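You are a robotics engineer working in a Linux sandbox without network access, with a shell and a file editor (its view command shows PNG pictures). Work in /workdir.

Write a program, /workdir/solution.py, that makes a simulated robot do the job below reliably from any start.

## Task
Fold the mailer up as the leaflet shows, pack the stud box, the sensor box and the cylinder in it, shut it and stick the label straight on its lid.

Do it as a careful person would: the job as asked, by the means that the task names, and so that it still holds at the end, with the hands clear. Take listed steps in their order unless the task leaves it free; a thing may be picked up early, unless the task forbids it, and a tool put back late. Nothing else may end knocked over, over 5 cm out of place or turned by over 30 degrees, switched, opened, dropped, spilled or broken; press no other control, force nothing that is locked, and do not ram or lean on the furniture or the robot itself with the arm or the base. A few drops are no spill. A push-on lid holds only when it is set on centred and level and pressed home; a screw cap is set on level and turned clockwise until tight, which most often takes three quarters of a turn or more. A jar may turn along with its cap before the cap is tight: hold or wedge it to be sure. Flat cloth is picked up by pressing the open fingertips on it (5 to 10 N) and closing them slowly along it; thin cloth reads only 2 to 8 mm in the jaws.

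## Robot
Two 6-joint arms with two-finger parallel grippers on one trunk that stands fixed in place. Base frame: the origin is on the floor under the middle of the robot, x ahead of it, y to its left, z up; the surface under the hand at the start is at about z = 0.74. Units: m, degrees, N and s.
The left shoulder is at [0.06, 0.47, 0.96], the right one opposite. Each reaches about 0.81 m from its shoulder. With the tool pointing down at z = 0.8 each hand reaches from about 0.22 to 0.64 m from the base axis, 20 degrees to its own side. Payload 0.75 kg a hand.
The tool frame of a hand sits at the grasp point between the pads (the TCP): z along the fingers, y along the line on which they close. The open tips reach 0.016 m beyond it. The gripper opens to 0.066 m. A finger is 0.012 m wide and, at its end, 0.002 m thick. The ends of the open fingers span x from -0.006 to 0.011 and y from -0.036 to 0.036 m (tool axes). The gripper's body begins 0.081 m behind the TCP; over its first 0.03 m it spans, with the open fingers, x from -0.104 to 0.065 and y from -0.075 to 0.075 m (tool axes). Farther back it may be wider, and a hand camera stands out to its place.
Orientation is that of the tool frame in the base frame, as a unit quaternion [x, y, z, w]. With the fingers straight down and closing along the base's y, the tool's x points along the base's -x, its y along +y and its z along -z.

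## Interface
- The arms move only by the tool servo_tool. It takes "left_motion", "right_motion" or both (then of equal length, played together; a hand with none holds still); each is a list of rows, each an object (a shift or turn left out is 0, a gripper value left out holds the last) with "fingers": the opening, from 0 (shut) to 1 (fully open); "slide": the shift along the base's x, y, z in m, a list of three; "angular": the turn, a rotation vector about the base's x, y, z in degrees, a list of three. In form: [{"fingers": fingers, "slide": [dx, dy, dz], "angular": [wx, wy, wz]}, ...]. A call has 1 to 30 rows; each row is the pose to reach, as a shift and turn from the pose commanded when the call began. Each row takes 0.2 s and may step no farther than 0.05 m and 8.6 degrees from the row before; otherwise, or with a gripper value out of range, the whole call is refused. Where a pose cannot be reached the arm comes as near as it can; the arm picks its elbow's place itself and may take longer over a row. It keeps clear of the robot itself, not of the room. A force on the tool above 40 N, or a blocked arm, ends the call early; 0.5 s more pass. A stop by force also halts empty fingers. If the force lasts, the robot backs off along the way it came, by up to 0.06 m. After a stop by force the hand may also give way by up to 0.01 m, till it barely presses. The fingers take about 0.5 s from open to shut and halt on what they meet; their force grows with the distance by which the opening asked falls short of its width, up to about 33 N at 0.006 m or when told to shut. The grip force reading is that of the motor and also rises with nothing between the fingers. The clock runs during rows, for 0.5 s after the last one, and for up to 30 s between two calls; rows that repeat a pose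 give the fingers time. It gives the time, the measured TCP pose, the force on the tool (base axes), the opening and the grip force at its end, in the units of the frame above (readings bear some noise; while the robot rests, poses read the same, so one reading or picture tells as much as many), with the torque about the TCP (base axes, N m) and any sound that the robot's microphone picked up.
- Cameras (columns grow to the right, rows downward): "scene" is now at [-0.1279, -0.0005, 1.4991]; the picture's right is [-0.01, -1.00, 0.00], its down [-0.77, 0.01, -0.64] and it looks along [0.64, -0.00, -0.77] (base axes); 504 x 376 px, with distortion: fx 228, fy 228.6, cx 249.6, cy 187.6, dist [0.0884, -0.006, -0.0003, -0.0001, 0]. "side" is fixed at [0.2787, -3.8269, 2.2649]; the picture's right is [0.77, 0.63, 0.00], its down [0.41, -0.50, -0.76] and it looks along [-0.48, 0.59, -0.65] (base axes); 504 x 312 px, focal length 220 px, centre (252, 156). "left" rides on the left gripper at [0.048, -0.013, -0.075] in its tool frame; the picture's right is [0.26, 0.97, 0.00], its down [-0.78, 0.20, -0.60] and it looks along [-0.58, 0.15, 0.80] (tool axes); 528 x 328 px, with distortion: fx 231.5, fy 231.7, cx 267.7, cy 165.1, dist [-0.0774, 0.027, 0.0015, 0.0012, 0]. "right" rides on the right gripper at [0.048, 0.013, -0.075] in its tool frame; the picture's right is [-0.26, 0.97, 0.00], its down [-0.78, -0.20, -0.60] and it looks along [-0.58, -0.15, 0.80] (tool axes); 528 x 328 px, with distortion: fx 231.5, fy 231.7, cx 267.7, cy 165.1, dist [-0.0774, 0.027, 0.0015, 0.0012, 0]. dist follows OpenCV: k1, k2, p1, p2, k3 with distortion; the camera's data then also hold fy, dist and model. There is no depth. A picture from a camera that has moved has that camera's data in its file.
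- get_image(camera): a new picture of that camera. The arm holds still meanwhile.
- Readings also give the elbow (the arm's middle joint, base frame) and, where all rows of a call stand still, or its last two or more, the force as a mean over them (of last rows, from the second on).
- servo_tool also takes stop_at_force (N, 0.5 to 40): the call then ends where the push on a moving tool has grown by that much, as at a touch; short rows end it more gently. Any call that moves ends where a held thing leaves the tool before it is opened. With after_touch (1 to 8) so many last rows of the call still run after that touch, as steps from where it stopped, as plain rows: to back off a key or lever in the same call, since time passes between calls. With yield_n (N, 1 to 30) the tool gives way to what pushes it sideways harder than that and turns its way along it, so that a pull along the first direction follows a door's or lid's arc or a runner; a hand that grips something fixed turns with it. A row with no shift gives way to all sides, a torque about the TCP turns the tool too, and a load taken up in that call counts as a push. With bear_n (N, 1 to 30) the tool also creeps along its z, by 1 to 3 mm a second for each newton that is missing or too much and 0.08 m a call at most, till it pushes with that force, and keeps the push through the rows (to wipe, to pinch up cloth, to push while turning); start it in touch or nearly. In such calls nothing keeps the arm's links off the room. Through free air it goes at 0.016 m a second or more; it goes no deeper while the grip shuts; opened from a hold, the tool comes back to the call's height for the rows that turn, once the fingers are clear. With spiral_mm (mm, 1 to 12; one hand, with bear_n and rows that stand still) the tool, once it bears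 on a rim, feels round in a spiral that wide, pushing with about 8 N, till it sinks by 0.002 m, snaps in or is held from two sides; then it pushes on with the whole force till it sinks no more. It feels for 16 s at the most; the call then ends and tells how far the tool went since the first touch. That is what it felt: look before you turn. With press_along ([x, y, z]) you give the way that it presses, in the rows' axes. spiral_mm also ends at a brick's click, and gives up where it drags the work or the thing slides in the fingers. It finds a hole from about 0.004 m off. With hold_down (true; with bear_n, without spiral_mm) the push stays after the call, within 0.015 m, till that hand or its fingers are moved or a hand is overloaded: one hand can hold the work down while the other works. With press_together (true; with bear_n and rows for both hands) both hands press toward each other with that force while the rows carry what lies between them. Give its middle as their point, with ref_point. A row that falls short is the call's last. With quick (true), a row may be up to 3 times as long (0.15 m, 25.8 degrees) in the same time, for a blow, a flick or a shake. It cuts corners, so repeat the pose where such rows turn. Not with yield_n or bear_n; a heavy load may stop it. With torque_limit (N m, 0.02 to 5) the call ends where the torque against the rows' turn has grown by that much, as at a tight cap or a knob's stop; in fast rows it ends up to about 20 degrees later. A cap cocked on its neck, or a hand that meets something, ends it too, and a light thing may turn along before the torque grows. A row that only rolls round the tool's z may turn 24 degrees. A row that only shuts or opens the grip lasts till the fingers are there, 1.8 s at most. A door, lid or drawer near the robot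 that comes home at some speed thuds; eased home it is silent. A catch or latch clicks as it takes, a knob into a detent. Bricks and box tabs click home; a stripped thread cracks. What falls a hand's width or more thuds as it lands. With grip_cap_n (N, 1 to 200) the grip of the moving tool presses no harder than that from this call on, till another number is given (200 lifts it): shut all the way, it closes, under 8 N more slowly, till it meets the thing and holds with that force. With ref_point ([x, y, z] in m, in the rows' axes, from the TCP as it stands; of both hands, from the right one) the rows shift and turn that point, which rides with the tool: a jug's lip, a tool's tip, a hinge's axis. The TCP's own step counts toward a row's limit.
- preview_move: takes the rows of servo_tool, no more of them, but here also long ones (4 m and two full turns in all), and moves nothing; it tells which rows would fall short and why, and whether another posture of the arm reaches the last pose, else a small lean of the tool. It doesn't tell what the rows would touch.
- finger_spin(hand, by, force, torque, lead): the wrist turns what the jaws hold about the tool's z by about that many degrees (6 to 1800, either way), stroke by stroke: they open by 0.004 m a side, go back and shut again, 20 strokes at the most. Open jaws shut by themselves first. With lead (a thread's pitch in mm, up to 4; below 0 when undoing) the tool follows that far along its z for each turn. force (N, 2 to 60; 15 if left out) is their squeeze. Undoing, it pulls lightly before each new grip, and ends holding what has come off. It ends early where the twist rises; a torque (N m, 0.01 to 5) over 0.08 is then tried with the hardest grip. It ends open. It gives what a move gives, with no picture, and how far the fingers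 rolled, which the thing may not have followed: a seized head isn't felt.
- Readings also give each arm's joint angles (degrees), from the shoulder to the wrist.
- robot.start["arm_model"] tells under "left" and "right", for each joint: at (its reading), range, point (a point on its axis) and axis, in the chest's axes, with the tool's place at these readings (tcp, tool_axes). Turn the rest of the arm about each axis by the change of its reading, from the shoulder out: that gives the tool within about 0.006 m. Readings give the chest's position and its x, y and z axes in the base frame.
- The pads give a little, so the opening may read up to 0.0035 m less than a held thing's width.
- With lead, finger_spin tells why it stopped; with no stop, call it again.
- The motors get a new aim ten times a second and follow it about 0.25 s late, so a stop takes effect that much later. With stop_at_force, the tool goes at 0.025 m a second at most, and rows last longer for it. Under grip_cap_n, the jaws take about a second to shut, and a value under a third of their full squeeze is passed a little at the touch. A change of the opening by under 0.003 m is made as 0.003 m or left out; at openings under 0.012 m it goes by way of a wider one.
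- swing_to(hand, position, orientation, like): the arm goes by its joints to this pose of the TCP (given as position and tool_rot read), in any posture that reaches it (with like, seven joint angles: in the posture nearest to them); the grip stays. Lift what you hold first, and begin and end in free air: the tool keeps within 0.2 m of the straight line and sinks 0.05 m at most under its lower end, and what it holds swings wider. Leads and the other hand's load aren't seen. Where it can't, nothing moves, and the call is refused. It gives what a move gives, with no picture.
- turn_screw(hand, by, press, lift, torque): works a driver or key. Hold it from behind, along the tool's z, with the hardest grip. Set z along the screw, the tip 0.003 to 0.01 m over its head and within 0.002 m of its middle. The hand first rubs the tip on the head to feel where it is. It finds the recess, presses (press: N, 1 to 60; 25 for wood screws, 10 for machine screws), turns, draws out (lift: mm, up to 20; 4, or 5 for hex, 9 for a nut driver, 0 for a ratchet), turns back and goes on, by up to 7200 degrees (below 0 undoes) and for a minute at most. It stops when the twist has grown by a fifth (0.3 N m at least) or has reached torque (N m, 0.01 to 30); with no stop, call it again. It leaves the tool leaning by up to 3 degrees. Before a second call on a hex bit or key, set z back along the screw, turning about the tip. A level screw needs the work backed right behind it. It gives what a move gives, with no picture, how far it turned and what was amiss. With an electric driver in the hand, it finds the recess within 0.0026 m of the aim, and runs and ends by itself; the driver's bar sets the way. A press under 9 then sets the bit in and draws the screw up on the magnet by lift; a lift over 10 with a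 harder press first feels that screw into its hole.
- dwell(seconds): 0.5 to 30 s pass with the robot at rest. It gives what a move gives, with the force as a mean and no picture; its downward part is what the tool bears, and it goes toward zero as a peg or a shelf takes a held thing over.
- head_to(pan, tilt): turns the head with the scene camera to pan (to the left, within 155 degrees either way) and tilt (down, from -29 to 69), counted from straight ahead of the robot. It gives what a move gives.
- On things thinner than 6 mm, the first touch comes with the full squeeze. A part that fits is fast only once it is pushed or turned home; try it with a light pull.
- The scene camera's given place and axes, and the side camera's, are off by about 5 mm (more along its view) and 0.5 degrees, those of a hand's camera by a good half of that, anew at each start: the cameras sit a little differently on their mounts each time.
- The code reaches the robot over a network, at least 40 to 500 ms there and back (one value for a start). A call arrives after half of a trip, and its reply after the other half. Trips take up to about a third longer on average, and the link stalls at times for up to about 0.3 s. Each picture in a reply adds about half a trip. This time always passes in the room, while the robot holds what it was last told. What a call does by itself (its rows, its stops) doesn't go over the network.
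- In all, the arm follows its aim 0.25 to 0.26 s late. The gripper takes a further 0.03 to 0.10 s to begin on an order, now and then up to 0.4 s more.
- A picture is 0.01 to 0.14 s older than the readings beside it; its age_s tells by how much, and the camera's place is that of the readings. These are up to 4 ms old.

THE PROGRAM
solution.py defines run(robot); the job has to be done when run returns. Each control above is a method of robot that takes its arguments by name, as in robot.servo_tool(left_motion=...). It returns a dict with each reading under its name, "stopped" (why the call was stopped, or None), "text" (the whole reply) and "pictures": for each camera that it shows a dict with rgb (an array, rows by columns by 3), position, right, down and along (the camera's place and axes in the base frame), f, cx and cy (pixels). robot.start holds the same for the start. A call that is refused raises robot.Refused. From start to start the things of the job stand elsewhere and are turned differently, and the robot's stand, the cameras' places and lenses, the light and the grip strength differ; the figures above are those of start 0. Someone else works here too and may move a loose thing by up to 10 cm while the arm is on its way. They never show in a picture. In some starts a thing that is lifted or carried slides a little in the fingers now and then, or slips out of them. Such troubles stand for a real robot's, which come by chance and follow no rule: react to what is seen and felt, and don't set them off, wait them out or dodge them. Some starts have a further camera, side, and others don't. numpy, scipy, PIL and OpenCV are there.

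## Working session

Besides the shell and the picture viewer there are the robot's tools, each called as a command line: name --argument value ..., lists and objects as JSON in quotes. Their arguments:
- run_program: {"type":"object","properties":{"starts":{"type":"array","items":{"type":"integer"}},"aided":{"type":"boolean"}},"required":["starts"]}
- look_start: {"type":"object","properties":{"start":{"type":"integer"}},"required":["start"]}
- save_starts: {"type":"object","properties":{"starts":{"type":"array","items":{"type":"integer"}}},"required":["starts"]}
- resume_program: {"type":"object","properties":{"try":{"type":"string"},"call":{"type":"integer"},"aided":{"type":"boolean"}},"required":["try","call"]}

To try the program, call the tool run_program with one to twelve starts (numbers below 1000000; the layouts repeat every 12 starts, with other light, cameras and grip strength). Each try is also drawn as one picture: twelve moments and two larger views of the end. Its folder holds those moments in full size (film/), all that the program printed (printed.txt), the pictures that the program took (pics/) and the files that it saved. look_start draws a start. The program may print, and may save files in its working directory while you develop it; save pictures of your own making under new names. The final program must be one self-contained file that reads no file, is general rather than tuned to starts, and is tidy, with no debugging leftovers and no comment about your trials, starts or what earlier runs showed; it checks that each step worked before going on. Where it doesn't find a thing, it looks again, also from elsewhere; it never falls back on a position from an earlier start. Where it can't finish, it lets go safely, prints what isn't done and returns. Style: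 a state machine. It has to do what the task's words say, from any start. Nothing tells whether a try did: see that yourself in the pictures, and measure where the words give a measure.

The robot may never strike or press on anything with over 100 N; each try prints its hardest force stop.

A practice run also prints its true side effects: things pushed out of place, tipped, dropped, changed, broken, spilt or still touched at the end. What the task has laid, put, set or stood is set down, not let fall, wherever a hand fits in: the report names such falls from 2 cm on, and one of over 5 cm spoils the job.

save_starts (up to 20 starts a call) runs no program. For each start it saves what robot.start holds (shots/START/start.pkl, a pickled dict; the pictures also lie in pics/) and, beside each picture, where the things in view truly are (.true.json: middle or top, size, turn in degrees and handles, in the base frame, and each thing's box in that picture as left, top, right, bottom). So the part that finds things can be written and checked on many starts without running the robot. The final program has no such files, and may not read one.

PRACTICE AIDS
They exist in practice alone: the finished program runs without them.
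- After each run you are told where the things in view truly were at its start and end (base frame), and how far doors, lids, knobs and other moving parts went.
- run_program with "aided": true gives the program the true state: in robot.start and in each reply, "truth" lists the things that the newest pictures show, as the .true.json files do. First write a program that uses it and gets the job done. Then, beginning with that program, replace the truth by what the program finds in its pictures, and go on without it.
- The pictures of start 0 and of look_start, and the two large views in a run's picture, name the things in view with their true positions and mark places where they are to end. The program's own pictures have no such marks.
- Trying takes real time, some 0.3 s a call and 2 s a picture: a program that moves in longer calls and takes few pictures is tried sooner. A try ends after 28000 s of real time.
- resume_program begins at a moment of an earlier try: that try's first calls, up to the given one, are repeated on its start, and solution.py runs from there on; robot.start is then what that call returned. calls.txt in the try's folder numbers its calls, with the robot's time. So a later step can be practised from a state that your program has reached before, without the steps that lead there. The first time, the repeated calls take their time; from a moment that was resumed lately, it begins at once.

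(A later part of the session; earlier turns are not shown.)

```bash
cd /workdir; cat src/60_fold.py src/65_pack.py src/70_shut.py src/75_label.py
```

```text
# ---------------------------------------------------------------- folding the end walls

AHEAD = np.array([1.0, 0.0])
BACK_FOOT = np.array([56.5, 86, CARD / 2])        # points on the creases of the flat blank
LID_HINGE = np.array([119.5, 100, CARD / 2])
FRONT_FOOT = np.array([-56.5, -52, CARD / 2])


def strut(outward, angles, push, lift):
    """The loads with which a fingertip carries a caught edge round its crease."""
    return np.array([polar(NO_LOAD, outward, -push, a) + polar(NO_LOAD, outward, lift, a + 90) for a in angles])


def lift_lid(hand):
    """Catches the flat lid at its corner and bends it up, so that it stays clear of the bench."""
    edge, outward, axes = np.array([218.5, 101]), unit([163, 58]), rot('z', 30) @ attitude(-90, 9, 12)
    at, angles = pad(axes, outward, 38), range(4, 77, 4)
    hand.lift_edge(edge, outward, axes, 38, [(polar(LID_HINGE, AHEAD, 97, a), rot('y', -0.2 * a) @ axes) for a in angles],
                   strut(AHEAD, angles, 8, 2) - [0, 2.5, 0])
    hand.go(*[(polar(LID_HINGE + [0, y, 0], AHEAD, r, a), rot('y', -15) @ axes) for r, a, y in ((99, 68, 1), (135, 68, 7))],
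            at=at, load=[NO_LOAD] * 5)


def lid_axes(angle, steep=65, tilt=0):
    """Tool axes for a finger on either face of the lid, which stands at an angle to the bench."""
    return rot('y', -angle) @ rot('z', -steep) @ rot('x', tilt) @ pointing([0, -1, 0], [-1, 0, 0])


def at_lid(back, lid, x=204, y=86, lift=0, twist=0, **slant):
    return on_panel('lid', {'back': back, 'lid': lid}, x, y, lift), lid_axes(back + lid - twist, **slant)


def pinch_lid(hand, back, lid):
    """Slips one finger under the lifted lid's corner and takes that corner by its faces."""
    low, raised = {'steep': 35, 'tilt': np.interp(back + lid, [35, 70], [30, 10])}, max(back, 15)
    hand.travel(*at_lid(back, lid, 235, 165, 70, **low), 66)
    hand.go(at_lid(back, lid, 230, 150, 10, **low), at_lid(back, lid, 205, 105, 10, **low),
            at_lid(raised - 7, 67 - raised, 205, 100, 25, steep=45, tilt=15), at_lid(raised, 77 - raised, 203, 86, 15))
    hand.grip(0, rows=5)


def raise_back_wall(hand):
    """Pulls the pinched lid taut and tips it back, so that the wall under it swings up and over."""
    hand.go(*[(polar(BACK_FOOT, AHEAD, radius, angle), lid_axes(slope)) for angle, radius, slope in
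              ((62, 148, 72), (66, 162, 60), (69, 162, 48), (72, 159, 42), (76, 152, 40), (82, 140, 42))], speed=60)


def crease_back_wall(hand):
    """Bends the wall as far as its ears allow, so that it stays nearly upright."""
    hand.go(at_lid(138, -72), speed=80)
    hand.go(at_lid(150, -84), speed=80, load=[0, 0, -10])
    hand.hands.dwell(10)
    hand.go(at_lid(138, -78), speed=80, load=NO_LOAD)
    hand.go(at_lid(120, -68), at_lid(102, -54), at_lid(88, -44), speed=80)
    hand.grip(45)
    hand.go(at_lid(88, -44, 210, 170))


def lift_front_wall(hand):
    """Catches the rim of the flat front wall and bends it up, so that it stays clear of the bench."""
    axes, angles = attitude(-92, -10, 4), range(4, 85, 4)
    at = pad(axes, -AHEAD, 42)
    hand.lift_edge([-119.5, -52], -AHEAD, axes, 42, [(polar(FRONT_FOOT, -AHEAD, 61, a), axes) for a in angles],
                   strut(-AHEAD, angles, 11, 3))
    hand.go(*[(polar(FRONT_FOOT, -AHEAD, r, a), axes) for r, a in ((61, 70), (62, 52), (74, 38), (90, 50))], at=at, load=[NO_LOAD] * 5)


def push_front_wall(hand):
    """Bends the lifted front wall as far as its ears allow, with a fingertip that goes round its crease."""
    def touch(radius, angle):
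        axes = attitude(*[np.interp(angle, [20, 100], ends) for ends in ((-90, -70), (-11, -32), (12, 15))])
        opening = np.interp(angle, [40, 110], [62, 18])
        return polar(FRONT_FOOT - [0, 20, 0], -AHEAD, radius, angle) + axes @ (TIP - pad(axes, -AHEAD, opening)) / MM, axes, opening

    def sweep(*steps, push=0.0):
        hand.sweep(*[touch(*step) for step in steps], speed=80, load=strut(-AHEAD, [a for _, a in steps], 0, push))

    hand.travel(*touch(90, 45))
    sweep((90, 35), (76, 12), (60, 20))
    sweep(*[(55, a) for a in range(30, 135, 12)], push=2.5)
    sweep((55, 138), (55, 146), (55, 151), push=11)
    hand.hands.dwell(10)
    sweep((55, 140), (55, 120), (58, 90), (62, 60), (85, 60), (110, 70))


# ---------------------------------------------------------------- folding the side walls

SIDE_FOOT = np.array([0, 98.2, CARD / 2])
SIDE_RIDGE = np.array([0, 168.1, CARD / 2])


def on_inner_wall(outer, rolled, depth):
    """A point on the far face of the left inner wall, `depth` from its crease; `rolled` is both upper creases' sum."""
    top = min(0.7 * rolled, 90)
    return on_panel('left inner', {'left outer': outer, 'left top': top, 'left inner': rolled - top}, 0, 168.1 + depth, -2)


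def fold_ear(hand, end, wall, wall_pushed):
    """Bends an ear far inward with the shut fingers, so that it stays in."""
    s, name = (1 if end == 'back' else -1), 'left %s ear' % end

    def touch(angle):
        folds = {end: np.interp(angle, [-20, 50, 120], [wall, *wall_pushed]), name: angle}
        return (on_panel(name, folds, s * 90, 135, -5),
                attitude(-90, np.interp(angle, [60, 150], [0, -8 * s]), np.interp(angle, [0, 60], [30 + 5 * s, 35])))

    point, axes = touch(-42)
    hand.travel(point + [0, 35, 30], axes, 0)
    hand.go((point + [0, 22, 0], axes), (point, axes))
    hand.go(*[touch(a) for a in (-20, 0, 20, 40, 60, 75, 90, 105, 120, 130, 140, 152)], speed=80)
    hand.hands.dwell(3)
    point, axes = touch(65)
    hand.go(*[touch(a) for a in (130, 110, 90, 70)], (point + [0, 40, 25], axes), (point + [0, 45, 50], axes))


def astride(lean=0):
    """Tool axes for a finger on either side of a side wall, with the wrist leaning outward and away from the lid."""
    return rot('y', -12) @ attitude(0, 0, lean)


def upright_end_wall(hand, end, wall, ear):
    """Takes an end wall by its folded ear and presses that ear down on the floor, which stands the wall upright."""
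    s, name = (1 if end == 'back' else -1), 'left %s ear' % end

    def at_ear(wall, ear, rise=0):
        axes = rot('y', s * (90 - wall) - 13 * (1 + s)) @ DOWN
        return on_panel(name, {end: wall, name: ear}, s * 88, 128) - rise * axes[:, 2], axes

    hand.travel(*at_ear(wall, ear, 50), 36)
    hand.settle()
    hand.go(at_ear(wall, ear))
    hand.sweep((*at_ear(wall, 90), 0), speed=5)
    hand.grip(0)
    if hand.opening() < 1:
        raise Trouble('the %s ear could not be gripped' % end)
    hand.go(at_ear((wall + 91) / 2, 90), at_ear(91, 90), speed=20, load=[NO_LOAD, [0, 0, -10]])


def lift_inner_wall(hand):
    """Catches the rim of a flat inner wall and bends it up, so that it stays clear of the bench."""
    axes, centre, angles = attitude(0, 0, 11), SIDE_RIDGE - [0, 1.5, 0], range(4, 89, 4)
    at = pad(axes, OUTWARD, 42)
    hand.lift_edge([0, 230], OUTWARD, axes, 42, [(polar(centre, OUTWARD, 60.5, a), axes) for a in angles],
                   strut(OUTWARD, angles, 8, 2))
    hand.go(*[(polar(centre, OUTWARD, r, a), axes) for r, a in ((61, 78), (62, 65), (66, 50), (85, 48))], at=at, load=[NO_LOAD] * 5)


def pinch_inner_wall(hand, angle):
    """Takes the lifted inner wall by its faces."""
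    axes, point = astride(25), polar(SIDE_RIDGE, OUTWARD, 35, angle + 6)
    opening = 2 * (polar(SIDE_RIDGE, OUTWARD, 62, angle) - point) @ axes[:, 1] + 18
    hand.travel(point - 55 * axes[:, 2], axes, opening)
    hand.settle()
    hand.go((point, axes))
    hand.sweep((polar(SIDE_RIDGE, OUTWARD, 35, 65), axes, 0), speed=15)


def crease_side_wall(hand):
    """Stands the side up by the pinched inner wall, then clamps the top strip and bends the crease under it."""
    hand.go(*[(polar(polar(SIDE_FOOT, OUTWARD, 69, a), OUTWARD, 35, 65 + a / 3.6), astride(25 - a / 3.6))
              for a in range(10, 91, 10)], speed=70)
    hand.grip(0, cap=4)
    hand.go(([0, 98, 63], astride()), speed=40, load=[[0, 0, -6]] * 6)
    hand.grip(0)
    hand.go(*[(polar(SIDE_FOOT, OUTWARD, 63, a), astride(lean)) for a, lean in
              ((75, -3), (60, -6), (45, -9), (30, -12), (12, -15), (30, -12), (45, -9), (60, -6), (75, -3), (88, 0),
               (70, 5), (50, 10))], speed=70, load=[NO_LOAD] * 12)
    hand.grip(44)
    hand.back_off(85)


def roll_side_wall(hand):
    """One finger pushes the inner wall up and over while the other backs the outer wall."""
    def touch(outer, rolled, depth, lean, opening=None):
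        axes, inner = astride(lean), on_inner_wall(outer, rolled, depth)
        opening = (100.2 - inner[1]) / axes[1, 1] if opening is None else opening
        return inner + axes[:, 1] * opening / 2, axes, opening

    point, axes, _ = touch(45, 50, 24, 30, 20)
    hand.travel(point + [0, 45, 60], axes, 20)
    hand.go((point + [0, 40, 0], axes))
    hand.sweep(*[touch(*step) for step in ((45, 50, 24, 30, 20), (60, 54, 24, 30, 30), (75, 58, 24, 30, 45), (88, 64, 24, 30, 50),
                                           (90, 76, 26, 30, 46), (90, 90, 29, 28), (90, 105, 32, 22), (90, 120, 34, 14),
                                           (90, 135, 37, 7), (90, 148, 42, 0))])


def squeeze_side_wall(hand):
    """Squeezes the double wall low down, which brings its tabs over their slots."""
    hand.sweep(([0, 83, 17], astride(), 36), speed=30)
    hand.sweep(([0, 95, 17], astride(), 0), speed=12)


def wipe_side_wall(hand):
    """Strokes the lightly held double wall downward, which draws its tabs into their slots."""
    hand.grip(30)
    hand.go(([0, 95, 28], astride()))
    hand.settle()
    hand.grip(0, rows=5)
    hand.grip(0, cap=6)
    hand.go(([0, 95, 8], astride()), speed=20, load=[0, 0, -10])
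    hand.relax()


def seat_side_wall(hand):
    """Presses on the top of the double wall, with the fingertips across it."""
    axes = attitude(-90, 0, -2)
    hand.grip(30)
    hand.go(([0, 95, 85], astride()))
    hand.go(([0, 93, 80], axes), opening=20)
    hand.settle()
    hand.go(([0, 93, 66], axes), speed=30)
    hand.press([0, 0, -15])
    hand.let_go([0, 0, 40])


def hold_side_wall(hand):
    """Takes a finished side wall by its faces."""
    hand.travel([0, 95, 100], astride(), 34)
    hand.go(([0, 95, 36], astride()))
    hand.settle()
    hand.grip(0, rows=5)


# ---------------------------------------------------------------- the things to pack

BERTHS = {'stud box': (-4, 0), 'sensor box': (52, -13), 'cylinder': (-56, 13)}     # Y in the mailer, and the hand's lean
GRIP_HEIGHT = 6.5                             # of the fingertips over an item's underside


def outline(name, place):
    """Points round the rim of an item, on the bench."""
    length, width, _ = ITEMS[name]
    return place.world([[x * length / 2, y * width / 2, 0] for x in (-1, -0.5, 0, 0.5, 1) for y in (-1, 0, 1)])


def distance_to_blank(name, place, mailer):
    points = mailer.local(outline(name, place))
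    return min(-cv2.pointPolygonTest(np.float32(panel[3]), (x, y), True) for panel in PANELS.values() for x, y, _ in points)


def distance_to_items(bench, name, place):
    others = {n: b for n, b in bench.blocks().items() if n in ITEMS and n != name}
    points = outline(name, place) + [0, 0, 8 * MM]
    return gaps(points, np.zeros(len(points)), others).min() / MM if others else np.inf


def choose_item_grasp(hand, name):
    """The room (m) of the best way to take an item by its long sides; the point along it, and the tool axes."""
    place, blocks = hand.thing.place, hand.bench.blocks(without=[name, 'bench'])
    best = (-np.inf, None, None)
    for yaw, lean, roll, x in itertools.product((0, 180), (0, -12, 12), (0, -11, 11), (0, -12, 12)):
        axes = attitude(yaw, lean, roll)
        postures = [hand.arm.reach(*hand.pose([x, 0, z], axes)) for z in (7, 80)]
        if all(q is not None and -120 < np.degrees(q[5]) < 160 for q in postures):
            room = gaps(*hand.arm.spheres(postures, (ITEMS[name][1] + 15) * MM), blocks)[:, 1:].min()
            handiness = abs(wrap(place.angle + yaw)) / 90 + abs(lean) / 4 + abs(roll) + abs(x) / 3
            best = max(best, (min(room, 12 * MM) - handiness * 0.5 * MM, x, axes), key=lambda b: b[0])
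    if best[1] is None:
        raise Trouble('the %s is out of reach' % name)
    return best


def cargo_spheres(name, x):
    length, width, _ = ITEMS[name]
    return np.array([(TIP[0] / MM - x + f * length / 2, y * (width / 2 - 8), 14, 12)
                     for f in (-0.85, -0.3, 0.3, 0.85) for y in (-1, 1)]) * MM


def grip_pose(x, axes):
    """The origin and axes of a gripped item in the tool frame."""
    level = pointing(axes[:, 2] * [1, 0, 1], axes[:, 0] * [1, 0, 1])
    return TIP - level.T @ [x, 0, GRIP_HEIGHT] * MM, level.T


def spots_near(place):
    """Places at the side of the bench for an item, the handiest first."""
    spots = [Place(x, y, place.angle + turn) for x in np.arange(0.28, 0.59, 0.02) for y in np.arange(0.32, 0.52, 0.02)
             for turn in (0, wrap(-place.angle, 180), wrap(90 - place.angle, 180))]
    return sorted(spots, key=lambda spot: np.linalg.norm(spot.origin - place.origin) + abs(spot.angle - place.angle) * MM)


def is_free(hand, name, spot, x, axes):
    """Whether a held item can be set down at a place, and taken up from there again."""
    q = hand.arm.reach(*hand.at(Thing(spot)).pose([x, 0, GRIP_HEIGHT], axes))
    return (q is not None and abs(q[5] - hand.arm.goal[5]) < 2 and distance_to_items(hand.bench, name, spot) > 35
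            and gaps(*hand.arm.spheres(q, 66 * MM), hand.bench.blocks([name, 'bench', *PANELS])).min() > 8 * MM)


def choose_berth(bench, name, packed, grip):
    """The fingertips' point and the tool axes that set a held item in its berth, on top of whatever lies there."""
    (y, lean), width, mailer = BERTHS[name], ITEMS[name][1], bench.mailer.place
    floor = CARD
    for other in packed:
        across = mailer.local(outline(other, bench.items[other].place))[:, 1]
        if across.min() < y + width / 2 - 6 and across.max() > y - width / 2 + 6:
            floor = CARD + ITEMS[other][2]
    axes = attitude(0, np.degrees(np.arctan(grip[1][2, 0] / grip[1][0, 0])), lean)
    offset = axes @ (grip[0] - TIP) / MM
    return np.array([4 - offset[0], y, floor + GRIP_HEIGHT - 0.5 + width / 2 * np.sin(np.radians(abs(lean)))]), axes


def way_into_box(hand, berth, axes):
    """Steps that keep a held item low, and the wrist clear of the lid's wing, till it is over its berth."""
    (x0, y0, _), (x, y, z) = hand.where(), berth
    return [([x0, max(y0, 275), 40], hand.axes())] + [(point, axes) for point in (
        [x - 10, 275, 40], [x - 10, 160, 42], [x - 8, 145, 95], [x, y, 95])]


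# ---------------------------------------------------------------- shutting the lid

def on_lid(lid, point, axes):
    """A point and tool axes that are given on the flat blank, as they are with the lid at an angle."""
    R, t = panel_frames({'back': 90, 'lid': lid})['lid']
    return R @ point + t, R @ axes


def beside(lean, tilt, yaw=0):
    """Tool axes on the flat blank: the wrist leans outward, then swings toward the flap."""
    return rot('x', -lean) @ attitude(yaw, tilt)


WING_CREASE = np.array([185, 87, CARD / 2])
FLAP_CREASE = np.array([229.5, 55, CARD / 2])


def flap_pose(lid, flap, out=0):
    axes = rot('y', -flap) @ beside(90, 12 - flap / 12, 180)
    return on_lid(lid, polar(FLAP_CREASE, [1, 0], 40, flap) - out * axes[:, 2], axes)


def wedge(lid, flap, depth, out=0):
    """Fingers astride the edge between lid and flap, from the side; they hold the flap at the given angle."""
    axes, half = rot('y', 90 - flap / 2) @ beside(90, np.interp(lid, [-45, 20], [6, 22]), 180), np.radians(90 - flap / 2)
    point = polar([229.5, 62, CARD / 2], [1, 0], depth, 90 + flap / 2) - out * axes[:, 2]
    return (*on_lid(lid, point, axes), min(2 * (depth + 5) * np.tan(half) + CARD / np.cos(half), 66))


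def fold_flap(hand, lid):
    """Takes the tuck flap from the side and bends it far over."""
    hand.travel(*flap_pose(lid, 0, 100), 60)
    hand.go(flap_pose(lid, 0))
    hand.grip(0, rows=5)
    if hand.opening() > 1:
        hand.go(*[flap_pose(lid, flap) for flap in (25, 50, 75, 100, 120, 138, 110, 75)])
    hand.grip(30)
    hand.back_off(100)


def bend_wings(hand, lid):
    """Takes flat wings by their faces and bends them till they stay half up."""
    def wing(angle, radius=20, lean=None):
        return on_lid(lid, polar(WING_CREASE, OUTWARD, radius, angle), beside(90 - angle if lean is None else lean, 12))

    hand.travel(*wing(20, 130, 65), 60)
    hand.go(wing(10, 70, 65), wing(20, 22, 65), speed=100)
    hand.grip(0, rows=5)
    hand.go(*[wing(angle) for angle in (40, 60, 82, 60, 45)], speed=100)
    hand.grip(40)
    hand.go(wing(45, 100), speed=100)


def squeeze_wings(hand, lid):
    """Squeezes half-raised wings flat onto the lid; they spring back to upright."""
    def side(y, height):
        return on_lid(lid, [180, y, height], beside(88, 20))

    def over(angle):
        _, y, height = polar(WING_CREASE, OUTWARD, 38, angle)
        height = max(height + 1, 4)
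        return (*side(y, (height - 3) / 2), height + 3)

    hand.travel(*side(175, 15), 32)
    hand.go(side(140, 10), speed=100)
    hand.sweep(*[over(angle) for angle in (45, 60, 90, 110, 130, 145, 160)], (*side(48, 3), 0))
    hand.hands.dwell(1)
    hand.sweep(over(150), over(120), over(90), (*side(135, 20), 45), (*side(185, 20), 45), speed=100)


def swing_lid(hand, lid):
    """Brings the lid over with the flap held in, till the flap's rim is behind the front wall."""
    hand.travel(*wedge(lid - 2, 72, 12, 100)[:2], 66)
    hand.go(wedge(lid - 2, 72, 12)[:2])
    steps = ((-35, 85, 16), (-20, 95, 17), (0, 108, 17), (20, 116, 17), (35, 116, 17), (50, 116, 17), (60, 116, 17), (71, 112, 17))
    hand.sweep(wedge(lid, 75, 14), *[wedge(max(angle, lid), flap, depth) for angle, flap, depth in steps], speed=100)


def on_lid_top(lid):
    return on_lid(lid, [205, 25, -1], DOWN)[0], attitude(-90, 0, 25)


# ---------------------------------------------------------------- the label

LID_TOP = 66.0                                # height of the shut lid in mm
LABEL_GOAL = (0, -20)                         # where the leaflet shows the label's middle on the shut mailer
LABEL_GRIP = np.array([-28, 37, 0.0])         # where the fingertips take it, on the part that overhangs the feeder
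DABBING = attitude(-90, 0, 20)


class LabelGrasp:
    """A way to take the label from the hand's own side, with one finger over it and one under it."""

    def __init__(self, side, heading, pitch, flip):
        self.side, self.heading, self.pitch, self.flip = side, heading, pitch, flip
        self.point = LABEL_GRIP.copy()

    def step(self, height, pitch=None, back=0):
        """Point and tool axes in the label's frame."""
        along = rot('z', -self.heading) @ rot('y', self.pitch if pitch is None else pitch) @ [1, 0, 0]
        return self.point + [0, 0, height] - back * along, pointing(along, self.flip * np.cross(along, [0, 0, 1]))

    def taking(self):
        return [self.step(0, back=42), self.step(0), self.step(60)]

    def laying(self):
        return [self.step(height, pitch, back) for height, pitch, back in
                ((80, 10, 0), (45, 8, -4), (32, 8, -4), (22, 10, -2), (13, 14, 0), (5, 24, 0), (16, 24, 27), (55, 24, 75))]


def label_goal(mailer):
    return Place(*mailer.world([*LABEL_GOAL, 0])[:2], mailer.angle, mailer.rise + LID_TOP * MM)


def choose_label_grasp(hands, bench):
    """The roomiest way to take the label that also lets it be laid on the lid."""
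    blocks = bench.blocks(without=['label', 'deck', 'left base', 'right base', 'lid', 'flap'])
    goal, options = Thing(label_goal(bench.mailer.place)), []
    for grasp in [LabelGrasp(*g) for g in itertools.product(SIDES, range(40, 116, 5), (22, 30, 38), (1, -1))]:
        hand = Hand(hands, bench, bench.label, grasp.side)
        poses = [hand.pose(*s) for s in grasp.taking()]
        poses += [(p - [5 * MM, 0, 0], R) for p, R in poses[::-1]] + [hand.at(goal).pose(*s) for s in grasp.laying()[::2]]
        postures = list(itertools.takewhile(lambda q: q is not None, (hand.arm.reach(*pose) for pose in poses)))
        if len(postures) == len(poses) and all(q[4] > np.radians(12) and max(abs(q[[3, 5]])) < np.radians(160) for q in postures):
            taking = gaps(*hand.arm.spheres(postures[:3], 24 * MM), blocks).min() / MM
            laying = gaps(*hand.arm.spheres(postures[6:], 0), blocks)[:, 10:].min() / MM
            if taking > 4 and laying > -2:
                options.append((min(taking, 9) + min(laying, 4) - abs(grasp.heading - 75) / 20 - grasp.pitch / 3
                                - 3 * (grasp.side == 'left') + grasp.flip / 2, grasp, postures[:6]))
    for _, grasp, postures in sorted(options, key=lambda option: -option[0]):
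        if hands.allows(grasp.side, postures):
            return grasp
    raise Trouble('there is no way to take the label')


def dab(hand, y):
    """Presses the label down with both fingertips, one near each long edge."""
    hand.go(([0, y, 14], DABBING))
    hand.settle()
    hand.go(([0, y, 2], DABBING), speed=30)
    hand.press([0, 0, -5])
```

```bash
cd /workdir; cat dev/harness.py dev/vis.py dev/v14.py dev/a1.py build.sh dev/r.sh dev/lg.sh dev/sub.py
```

```text
# ================= development harness
import pickle, os, sys, time, traceback
np.set_printoptions(precision=1, suppress=True, linewidth=200)
TRUE={'back wall':'back','front wall':'front','lid':'lid','tuck flap':'flap','outer wall':'outer','wall top':'top','inner wall':'inner','lid wing':'wing'}
def short(n): return ''.join(w[0] for w in n.split()).capitalize() if ' ' in n else n[:2]
LOG=[None]
def log(*a):
    if LOG[0] is None: LOG[0]=open('log.txt','w')
    LOG[0].write(' '.join(map(str,a))+'\n'); LOG[0].flush()
class Spy:
    def __init__(s,robot,n=0): s.r=robot; s.start=robot.start; s.Refused=robot.Refused; s.n=n; s.truth={}; s.fresh={}; s.note(robot.start); s.t=0
    def note(s,r):
        if 'truth' in r:
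            s.fresh={t['name']:dict(t,n=s.n) for t in r['truth']}; s.truth.update(s.fresh)
        s.t=r.get('time_s',getattr(s,'t',0))
    def __getattr__(s,k):
        f=getattr(s.r,k)
        def g(**kw):
            s.n+=1; r=f(**kw); s.note(r)
            if k=='get_image': c=kw['camera']; PICS.append((c,{k:(np.asarray(v,np.uint8) if k=='rgb' else v) for k,v in r['pictures'][c].items()},{h:(a.q,a.width) for h,a in JOB[0].hands.arms.items()}))
            if 'text' in r:
                for l in r['text'].split('\n'):
                    if not l.startswith(('left_','right_','chest','head','time','taken','truth')) and 'allow a turn' not in l and 'would fall short' not in l: log('   [%d] %s'%(s.n,l[:170]))
            return r
        return g
OFF=[0,0]
def tplace(t,turn=0): return Place(t['centre'][0]+OFF[0],t['centre'][1]+OFF[1],wrap(t['yaw']+turn))
def tc(t): return np.array(t['centre'])+[*OFF,0]
def tfolds(truth):
    o={}
    for n,t in truth.items():
        if 'now' in t and n.startswith('mailer '):
            n=n[7:]; p=''
            if n.startswith(('left','right')): p,n=n.split(' ',1); p+=' '
            o[p+TRUE.get(n,n)]=t['now']
    return o
LAST={}
def tell(job,tag=''):
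    H=job.hands; spy=H.robot; place=job.mailer.place; s=''
    if place is None: return log(spy.n,tag)
    m=spy.fresh.get('mailer')
    if m: s='m(%.0f,%.0f,%.0f,a%.0f,t%.0f)'%(*place.local(tc(m)),wrap(m['yaw']+90-place.angle),m['tilt'])
    f=tfolds(spy.truth); ch={k:v for k,v in f.items() if abs(v-LAST.get(k,0))>=2}; LAST.update(ch)
    log('%d %s'%(spy.n,tag),s,' '.join('%s=%.0f'%(short(k),v) for k,v in sorted(ch.items())),'|',
          ' '.join('%s(%.0f,%.0f,%.0f)e(%.0f,%.0f,%.0f)f(%.0f,%.0f,%.0f)w%.0f'%(h[0],*place.local(H[h].tip()),*(H[h].miss()@place.R*1000),*(H[h].force@place.R),H[h].width*1000) for h in MOVED))
MOVED=[]
PICS=[]
def dump(job,tag,extra=None):
    b=job.bench; spy=job.hands.robot
    P=lambda p:p and (p.x,p.y,p.angle,p.rise)
    pickle.dump(dict(tag=tag,n=spy.n,views=list(PICS),truth=dict(spy.truth),mailer=P(b.mailer.place),folds=dict(b.folds),label=P(b.label.place),locked=set(b.locked),
        items={k:P(v.place) for k,v in b.items.items()},arms={h:(a.q,a.cal,a.width,a.load) for h,a in job.hands.arms.items()},extra=extra,bal=job.eyes.balances,se=job.eyes.scene_error),open('see_%04d.pkl'%spy.n,'wb')); PICS.clear()
def spy_eyes(job):
    spy=job.hands.robot; E=job.eyes
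    def vs(p,name,turn=0):
        t=spy.truth.get(name)
        if not p or not t: return '%s'%p
        return '%s true(%.0f,%.0f,%.0f,a%.1f,t%.0f)%s'%(p,*p.local(tc(t)),wrap(t['yaw']+turn-p.angle,180),t['tilt'],'' if t.get('n',0)>spy.n-8 else ' stale')
    def hook(name,after):
        f=getattr(E,name)
        def g(*a,**k):
            r=f(*a,**k); after(r,*a,**k); return r
        setattr(E,name,g)
    def cal(r,views):
        p=job.mailer.place
        if 'mailer' in spy.truth: t=spy.truth['mailer']; OFF[:]=p.x-t['centre'][0],p.y-t['centre'][1]
        log('  cal',vs(p,'mailer',90),'off',np.array(OFF)*1000,*[np.degrees(job.hands[h].cal[:6]) for h in SIDES]); dump(job,'cal')
    def item(r,name,views,*a,**k):
        log('  item',spy.n,name,len(views),vs(r,name))
        if PICS: dump(job,'item',name)
    def label(r,views,*a,**k):
        log('  label',spy.n,[v.name for v in views],vs(r,'label',90),r and '%.0f'%(r.rise*1000)); dump(job,'label')
    hook('calibrate',cal); hook('find_item',item); hook('find_label',label)
    hook('find_blank',lambda r,v:log('  blank',vs(r,'mailer',90)))
    hook('find_held',lambda r,n,s,g:(log('  held',n,r),dump(job,'helditem',(n,g))))
    see=E.see_mailer
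    def see_mailer(changed):
        b=job.bench; before=(b.mailer.place,dict(b.folds))
        try: see(changed)
        finally:
            after=(b.mailer.place,dict(b.folds)); b.mailer.place=before[0]; b.folds.update(before[1]); dump(job,'mailer',changed); b.mailer.place=after[0]; b.folds.update(after[1])
        tf=tfolds({k:v for k,v in spy.truth.items() if v.get('n',0)>=spy.n-4}); f=dict(b.folds); MOVED[:]=[]
        for s in SIDES:
            if s+' top' in tf and s+' inner' in tf: tf[s+' inner']+=tf[s+' top']-f[s+' top']; tf[s+' top']=f[s+' top']
        tell(job,'SEE %s '%b.mailer.place+' '.join('%s%s:%.0f'%('!'*bool(abs(f[n]-tf.get(n,f[n]))>8),short(n),f[n])+('/%.0f'%tf[n] if abs(f[n]-tf.get(n,f[n]))>3 else '') for n in f if n in changed and (len(changed)<9 or abs(f[n])>5) or abs(f[n]-tf.get(n,f[n]))>8)+' ;')
    E.see_mailer=see_mailer
def freeze(o):
    if isinstance(o,(Place,Thing,Arm,Bench,LabelGrasp)): return ('@',type(o).__name__,freeze(vars(o)))
    if isinstance(o,dict): return {k:freeze(v) for k,v in o.items()}
    if isinstance(o,(list,tuple)): return type(o)(freeze(v) for v in o)
    return o
def thaw(o):
    if isinstance(o,tuple) and len(o)==3 and isinstance(o[0],str) and o[0]=='@':
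        x=object.__new__(globals()[o[1]]); vars(x).update(thaw(o[2])); return x
    if isinstance(o,dict): return {k:thaw(v) for k,v in o.items()}
    if isinstance(o,(list,tuple)): return type(o)(thaw(v) for v in o)
    return o
def save(job,state):
    keep={k:v for k,v in vars(job).items() if k not in('hands','bench','eyes','mailer','folds','left','right','both')}
    eyes={k:v for k,v in vars(job.eyes).items() if k in('balances','scene_error')}
    pickle.dump(freeze(dict(state=state,n=job.hands.robot.n,arms=job.hands.arms,bench=job.bench,keep=keep,eyes=eyes,clicks=job.hands.clicks,off=OFF,truth=job.hands.robot.truth,sig=sig(job.hands.reply))),open('ck_%04d.pkl'%job.hands.robot.n,'wb'))
def sig(r): return tuple(r['left_position'])+tuple(r['right_position'])
JOB=[None]
def make(robot):
    """a job, from the checkpoint that matches the moment if there is one"""
    import glob
    job=JOB[0]=Job(Spy(robot)); state='survey'
    if robot.start.get('time_s',1)>0.5 and RESUME:
        fs=['/workdir/runs/%s/ck_%04d.pkl'%r for r in RESUME]
        for f in [min(fs,key=lambda f:np.abs(np.subtract(pickle.load(open(f,'rb'))['sig'],sig(robot.start))).sum())]:
            log('resumed',f); d=thaw(pickle.load(open(f,'rb'))); state=d['state']; job.hands.robot.n=d['n']; job.hands.clicks=d['clicks']; OFF[:]=d.get('off',[0,0])
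            job.hands.robot.truth={**d['truth'],**job.hands.robot.truth}
            for h in SIDES: vars(job.hands[h]).update(vars(d['arms'][h]))
            b=d['bench']; job.mailer.place=b.mailer.place; job.folds.update(b.folds)
            vars(job.bench).update({k:v for k,v in vars(b).items() if k not in('mailer','folds')}); vars(job).update(d['keep']); vars(job.eyes).update(d['eyes']); job.visits=collections.Counter(job.visits); job.troubles=collections.Counter()
    spy_eyes(job)
    play=Hands.play
    def played(self,plans,*a,**k):
        MOVED[:]=list(plans); who=[f.name for f in traceback.extract_stack()[:-1] if f.name not in('play','played','stay','<lambda>','go','move','shift')][-2:]
        w=''
        if job.mailer.place:
            B=job.bench.blocks(['bench','label',*PANELS])
            for h,plan in plans.items():
                g=gaps(*self[h].spheres(plan,self[h].width),B).min((0,1))
                w+=''.join(' !%s:%s %.0f'%(h[0],n,x*1000) for n,x in zip(B,g) if x<-.004 and not (n in ITEMS and ('item' in ''.join(who) or 'room' in ''.join(who) or 'pack' in ''.join(who))))
        try: play(self,plans,*a,**k)
        finally:
            if self.stops: MOVED[:]=SIDES
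            if w or 'settle' not in who: tell(job,'.'.join(who)+w)
    Hands.play=played
    return job,state
RESUME=None
def drive(job,state,stop='done',begin=None,most=6):
    global print
    state=begin or state; path=[]; t0=time.time(); real=print; spy=job.hands.robot
    def print(*a):
        real('@%d'%spy.n,*[str(x)[:110] for x in a]); log('TROUBLE',*a)
        if sys.exc_info()[0]: log(' '.join('%s:%d'%(f.name,f.lineno) for f in traceback.extract_tb(sys.exc_info()[2])))
    try:
        while state not in('done',stop):
            save(job,state); log('=== %s call %d t=%.0f'%(state,spy.n,spy.t)); path.append('%s@%d'%(state,spy.n))
            if sum(job.troubles.values())>most: raise Trouble('enough')
            state=job.step(state)
        save(job,state); path.append('%s@%d'%(state,spy.n))
    except Exception as e:
        log(traceback.format_exc()); path.append('FAIL@%d %r'%(spy.n,e))
        for c in ('scene','left','right'): spy.get_image(camera=c)
    real(' '.join(path[-3:]),'t=%.0f real=%.0f'%(spy.t,time.time()-t0))
exec(open('/workdir/dev/lib.py').read())
TRUE={'back wall':'back','front wall':'front','lid':'lid','tuck flap':'flap','outer wall':'outer','wall top':'top','inner wall':'inner','lid wing':'wing'}
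def short(n): return ''.join(w[0] for w in n.split()).capitalize() if ' ' in n else n[:2]
def tfolds(truth,since=-1):
    o={}
    for n,t in truth.items():
        if 'now' in t and n.startswith('mailer ') and t.get('n',1e9)>=since:
            n=n[7:]; p=''
            if n.startswith(('left','right')): p,n=n.split(' ',1); p+=' '
            o[p+TRUE.get(n,n)]=t['now']
    return o
def tplace(t,turn=0): return Place(*t['centre'][:2],wrap(t['yaw']+turn))
ARMS={}
def load(run,n):
    d=pickle.load(open('/workdir/runs/%s/see_%04d.pkl'%(run,n),'rb')); k=int(run.split('start')[1].split('_')[0])
    if k not in ARMS:
        st=start(k) if k<32 else start(k%12); ARMS[k]={s:Arm(st,s) for s in SIDES}
    for s,(q,cal,w,l) in d['arms'].items(): a=ARMS[k][s]; a.q,a.cal,a.width,a.load=q,cal.copy(),w,l
    d['A']=ARMS[k]; return d
def sees(run,tag=None):
    for f in sorted(glob.glob('/workdir/runs/%s/see_*.pkl'%run)):
        d=load(run,int(f[-8:-4]))
        if tag is None or d['tag'] in tag.split(): yield d
def draw(view,shape=None,frames=None,camera=None,S=2,crop=None):
    im=np.clip(view.rgb*1.3,0,255)*(0.45+0.55*view.clear[...,None]); im[...,1]+=25*(1-view.clear); c=camera or view.camera
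    if view.name=='scene':
        S=S*3; m=view.project(frames[1].mean(0) if crop is None else crop,c); o=np.clip(m-[88,60],0,[504-176,376-110]).astype(int); im=im[o[1]:o[1]+110,o[0]:o[0]+176]
    else: o=np.zeros(2)
    im=cv2.resize(im.astype(np.uint8),None,fx=S,fy=S,interpolation=cv2.INTER_CUBIC)[:328*S//(3 if view.name=='scene' else 1)].copy()
    if shape:
        pl,p,_,_,out=shape.rim(frames,view,c)
        for (u,v),k in zip((view.project(shape.placed(frames,pl,p),c)-o+.5)*S-.5,out):
            if abs(u)+abs(v)<1e4: cv2.circle(im,(int(u*16),int(v*16)),20,(0,255,0) if k else (255,0,255),-1,cv2.LINE_AA,4)
    return im if view.name=='scene' else im[::-1,::-1]
def sheet(T,c,out='/workdir/pics/a.png',width=1600):
    T=list(T)
    while len(T)%c: T.append(T[0]*0)
    im=np.vstack([np.hstack(T[i:i+c]) for i in range(0,len(T),c)])[...,::-1]; cv2.imwrite(out,cv2.resize(im,None,fx=min(1,width/im.shape[1]),fy=min(1,width/im.shape[1]),interpolation=cv2.INTER_AREA))
class Fake:
    """plays recorded pictures to Eyes"""
    def __init__(s): s.robot=s
    def set(s,d,cals=None):
        s.arms=d['A']; s.P={c:p for c,p,_ in d['views']}
        for k in SIDES: s.arms[k].cal=np.zeros(15) if cals is None else cals[k].copy()
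    def get_image(s,camera): return {'pictures':{camera:s.P[camera]}}
def eyes_for(run):
    cals,se,bal,off=pickle.load(open('/workdir/dev/cals.pkl','rb'))[run]; H=Fake(); E=Eyes(H,Bench()); E.balances,E.scene_error=bal,se; return H,E,cals,off
def replay(run,n):
    """new-style dump: Eyes with the beliefs of that moment, and the views"""
    d=load(run,n); H=Fake(); H.arms=d['A']; E=Eyes(H,Bench()); B=E.bench; E.balances,E.scene_error=d['bal'],d['se']; P=lambda p:p and Place(*p)
    B.mailer.place=P(d['mailer']); B.folds.update(d['folds']); B.label.place=B.feeder=P(d['label']); B.locked=d['locked']
    for k,v in d['items'].items(): B.items[k].place=P(v)
    V=[]
    for c,p,arms in d['views']:
        for h,(q,w) in arms.items(): H.arms[h].q,H.arms[h].width=q,w
        H.P={c:p}; V.append(E.shoot(c))
    H.P={c:p for c,p,_ in d['views']}
    return d,E,V
def grey(a,view): 
    im=np.repeat(((a+1)*127).astype(np.uint8)[...,None],3,2); return im if view.name=='scene' else im[::-1,::-1]
exec(open('dev/vis.py').read())
T=[]
for a in sys.argv[1:]:
    run,n,name=a.split(':'); d,E,V=replay(run,int(n)); name=[k for k in ITEMS if k.startswith(name)][0]; sh=ITEM_SHAPES[name]; t=tplace(d['truth'][name])
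    for v in V[:6:2]+V[5:6]:
        sh_,p=sh.seek(sh.at,t,[v],(12,12),4,[-6,0,6]); print(v.name,'%.2f'%sh_,end='; ')
        T.append(cv2.resize(draw(v,sh,sh.at(t),S=1),(528,328)))
    for v in V[:6:2]+V[5:6]: T.append(cv2.resize(grey(v.colour(sh.colour),v),(528,328)))
    print(sh.seek(sh.at,t,V,(12,12),4,[-6,0,6]),t,sh.seek(sh.at, Place(0.42, 0.26, 0), V, (250, 360), 8, np.arange(-90, 90, 15)))
sheet(T,4,width=2000)
def run(robot):
    drive(*make(robot))
#!/bin/bash
cd /workdir; cat src/*.py dev/harness.py "$1" > solution.py && python3 -c "import ast;ast.parse(open('solution.py').read())"
#!/bin/bash
# r.sh "drive args" try:call ...   builds solution.py for resuming
cd /workdir; A=$1; shift; echo -n "RESUME=[" > dev/a0.py; for r in "$@"; do echo -n "('${r%:*}',${r#*:})," >> dev/a0.py; done; echo "]" >> dev/a0.py
echo -e "def run(robot):\n    drive(*make(robot)$A)" >> dev/a0.py; ./build.sh dev/a0.py
#!/bin/bash
# lg.sh try from-call [to-call]
awk -v a=$2 -v b=${3:-9999} '{n=$1+0; if($1=="===")n=$(NF-1)+0; if(n>0)c=n; if(c>=a&&c<=b)print}' /workdir/runs/$1/log.txt | grep -v '^  File\|^    [a-z~^]\|^Traceback\|^ *[~^]*$' | sed 's/travel.travel_to/T/; s/(0,0,[12],a-\?0,t0)//' | cut -c1-${W:-150}
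def sub(path,*pairs):
    s=open('/workdir/'+path).read()
    for a,b in zip(pairs[::2],pairs[1::2]):
        assert s.count(a)==1,(path,s.count(a),a)
        s=s.replace(a,b)
    open('/workdir/'+path,'w').write(s)
```

```bash
cd /workdir; ls runs | tail -12; ls runs/087_start103 runs/087_start100; grep -h "item\|cal\|label\|blank" runs/087_start*/log.txt | grep -v "^[0-9]" | cut -c1-170 | head -70
```

```text
084_start5
084_start6
084_start7
085_start100
085_start104
086_start100
087_start100
087_start101
087_start102
087_start103
087_start108
087_start109
runs/087_start100:
calls.txt
ck_0000.pkl
ck_0060.pkl
ck_0098.pkl
ck_0115.pkl
ck_0120.pkl
ck_0135.pkl
ck_0151.pkl
film
film.png
log.txt
pics
printed.txt
see_0003.pkl
see_0028.pkl
see_0029.pkl
see_0038.pkl
see_0048.pkl
see_0060.pkl
see_0063.pkl
see_0088.pkl
see_0089.pkl
see_0098.pkl
see_0100.pkl
see_0115.pkl
see_0120.pkl
see_0135.pkl
see_0151.pkl
see_0160.pkl
see_0174.pkl
solution.py

runs/087_start103:
calls.txt
ck_0000.pkl
ck_0060.pkl
ck_0120.pkl
ck_0180.pkl
ck_0240.pkl
ck_0300.pkl
ck_0357.pkl
film
film.png
log.txt
pics
printed.txt
see_0003.pkl
see_0028.pkl
see_0029.pkl
see_0038.pkl
see_0048.pkl
see_0060.pkl
see_0063.pkl
see_0088.pkl
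see_0089.pkl
see_0098.pkl
see_0108.pkl
see_0120.pkl
see_0123.pkl
see_0148.pkl
see_0149.pkl
see_0158.pkl
see_0168.pkl
see_0180.pkl
see_0183.pkl
see_0208.pkl
see_0209.pkl
see_0218.pkl
see_0228.pkl
see_0240.pkl
see_0243.pkl
see_0268.pkl
see_0269.pkl
see_0278.pkl
see_0288.pkl
see_0300.pkl
see_0303.pkl
see_0328.pkl
see_0329.pkl
see_0338.pkl
see_0348.pkl
solution.py
=== survey call 0 t=0
  label 3 ['scene'] (0.2711, -0.2507, -13.8) true(-6,-13,-0,a0.8,t0) 75
  blank (0.3067, 0.1601, 30.5) true(-19,-5,1,a0.5,t0)
  blank (0.3068, 0.1602, 30.5) true(-19,-5,1,a0.5,t0)
  cal (0.2977, 0.1484, 30.3) true(0,0,1,a0.7,t0) off [4.7 2.4] [-0.5 -0.1  0.7 -0.5 -1.5  1.4] [-1.3  0.4 -0.7  2.1  2.7  1.8]
  label 29 ['scene'] (0.2613, -0.2613, -14.0) true(5,3,-0,a1.0,t0) 75
  item 38 sensor box 6 (0.3297, 0.4885, 52.0) true(-4,2,8,a-0.0,t0)
  item 38 stud box 6 None
  item 38 cylinder 6 (0.1616, -0.0958, -88.4) true(-464,397,8,a7.4,t0)
  item 48 stud box 6 None
step:2129 survey:1846 find_items:1668
=== survey call 60 t=113
  label 63 ['scene'] (0.2613, -0.2613, -14.0) true(5,3,-0,a1.0,t0) 75
  blank (0.2988, 0.1487, 30.3) true(-1,0,1,a0.7,t0)
  blank (0.2988, 0.1487, 30.3) true(-1,0,1,a0.7,t0)
  cal (0.2964, 0.1498, 30.2) true(0,0,1,a0.8,t0) off [3.4 3.8] [-0.4 -0.1  0.9 -0.6 -1.6  1.3] [-1.1  0.4 -0.8  2.1  2.6  2.1]
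  label 89 ['scene'] (0.2596, -0.2600, -14.0) true(5,3,-0,a1.0,t0) 75
  item 98 sensor box 6 (0.3280, 0.4891, 52.0) true(-3,2,8,a-0.0,t0)
  item 98 stud box 6 (0.2625, 0.3745, -54.3) true(0,-3,9,a0.3,t0)
  item 98 cylinder 6 (0.5488, 0.3787, -78.8) true(-2,-4,8,a-2.2,t0)
=== make room call 98 t=178
  item 100 stud box 1 (0.2602, 0.3726, -54.5) true(-0,0,9,a0.5,t0)
  item 115 stud box 1 (0.4408, 0.4399, -54.3) true(2,-1,9,a0.3,t0)
=== make room call 115 t=213
=== square up call 120 t=220
=== square up call 135 t=242
=== square up call 151 t=263
=== back wall call 151 t=263
Traceback (most recent call last):
=== survey call 0 t=0
  label 3 ['scene'] (0.3999, -0.2478, 3.2) true(-8,-15,-0,a-1.2,t0) 75
  blank (0.3650, 0.1440, -24.5) true(-2,-15,1,a-0.5,t0)
  blank (0.3651, 0.1441, -24.5) true(-2,-15,1,a-0.5,t0)
  cal (0.3571, 0.1396, -24.7) true(0,0,1,a-0.3,t0) off [0.1 8.6] [-0.6  0.2  0.3 -2.3  1.9 -1.4] [-0.6  0.  -0.1  3.7 -0.3  1.5]
  label 29 ['scene'] (0.3942, -0.2551, 3.0) true(-1,1,-0,a-1.0,t0) 75
  item 38 sensor box 6 (0.3014, 0.4502, -1.5) true(5,0,8,a-1.5,t0)
  item 38 stud box 6 (0.5673, 0.3144, -28.5) true(2,-3,9,a-0.5,t0)
  item 38 cylinder 6 (0.5329, 0.4838, -59.3) true(5,-0,8,a-0.7,t0)
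=== make room call 38 t=68
=== square up call 43 t=85
=== square up call 59 t=107
=== back wall call 59 t=107
Traceback (most recent call last):
=== survey call 0 t=0
  label 3 ['scene'] (0.5354, -0.3023, 36.3) true(-3,6,-0,a0.7,t0) 75
  blank (0.3568, 0.1026, -34.4) true(-5,1,1,a-0.6,t0)
  blank (0.3569, 0.1025, -34.3) true(-5,1,1,a-0.7,t0)
  cal (0.3581, 0.1081, -35.0) true(0,0,1,a0.0,t0) off [5.1 2.1] [ 0.5  0.3  0.  -2.4 -1.1  5.2] [-1.2 -0.1  0.8  2.1 -0.4  1.1]
  label 29 ['scene'] (0.5331, -0.3001, 35.8) true(3,2,-0,a1.2,t0) 75
  item 38 sensor box 6 (0.5141, 0.4607, -4.5) true(-2,-2,8,a-0.5,t0)
  item 38 stud box 6 (0.2809, 0.4399, -67.6) true(1,-0,9,a-0.4,t0)
  item 38 cylinder 6 (0.3750, 0.3351, -27.8) true(-1,2,8,a-0.2,t0)
=== make room call 38 t=71
  item 40 cylinder 1 (0.3763, 0.3382, -27.6) true(-1,-2,8,a-0.4,t0)
  item 51 cylinder 1 (0.3972, 0.4015, -27.1) true(-1,-1,8,a0.1,t0)
=== make room call 51 t=103
=== square up call 56 t=110
=== square up call 72 t=133
=== square up call 88 t=156
=== back wall call 88 t=156
Traceback (most recent call last):
=== survey call 0 t=0
  label 3 ['scene'] (0.3305, -0.2742, 7.9) true(-2,-6,-0,a0.1,t0) 75
  blank (0.3230, 0.0693, -18.0) true(-2,-9,1,a0.0,t0)
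  blank (0.3232, 0.0693, -18.1) true(-2,-10,1,a0.1,t0)
  cal (0.3202, 0.0597, -18.6) true(0,0,1,a0.6,t0) off [ 2.2 -1.3] [-0.2  0.   0.   1.9 -1.3  0.4] [-0.3  0.5 -0.7 -1.4  3.6 -2.7]
  label 29 ['scene'] (0.3257, -0.2845, 6.6) true(6,2,-0,a1.4,t0) 75
  item 38 sensor box 6 None
  item 38 stud box 6 None
  item 38 cylinder 6 (0.4671, 0.3078, -25.9) true(-5,4,8,a1.9,t0)
```

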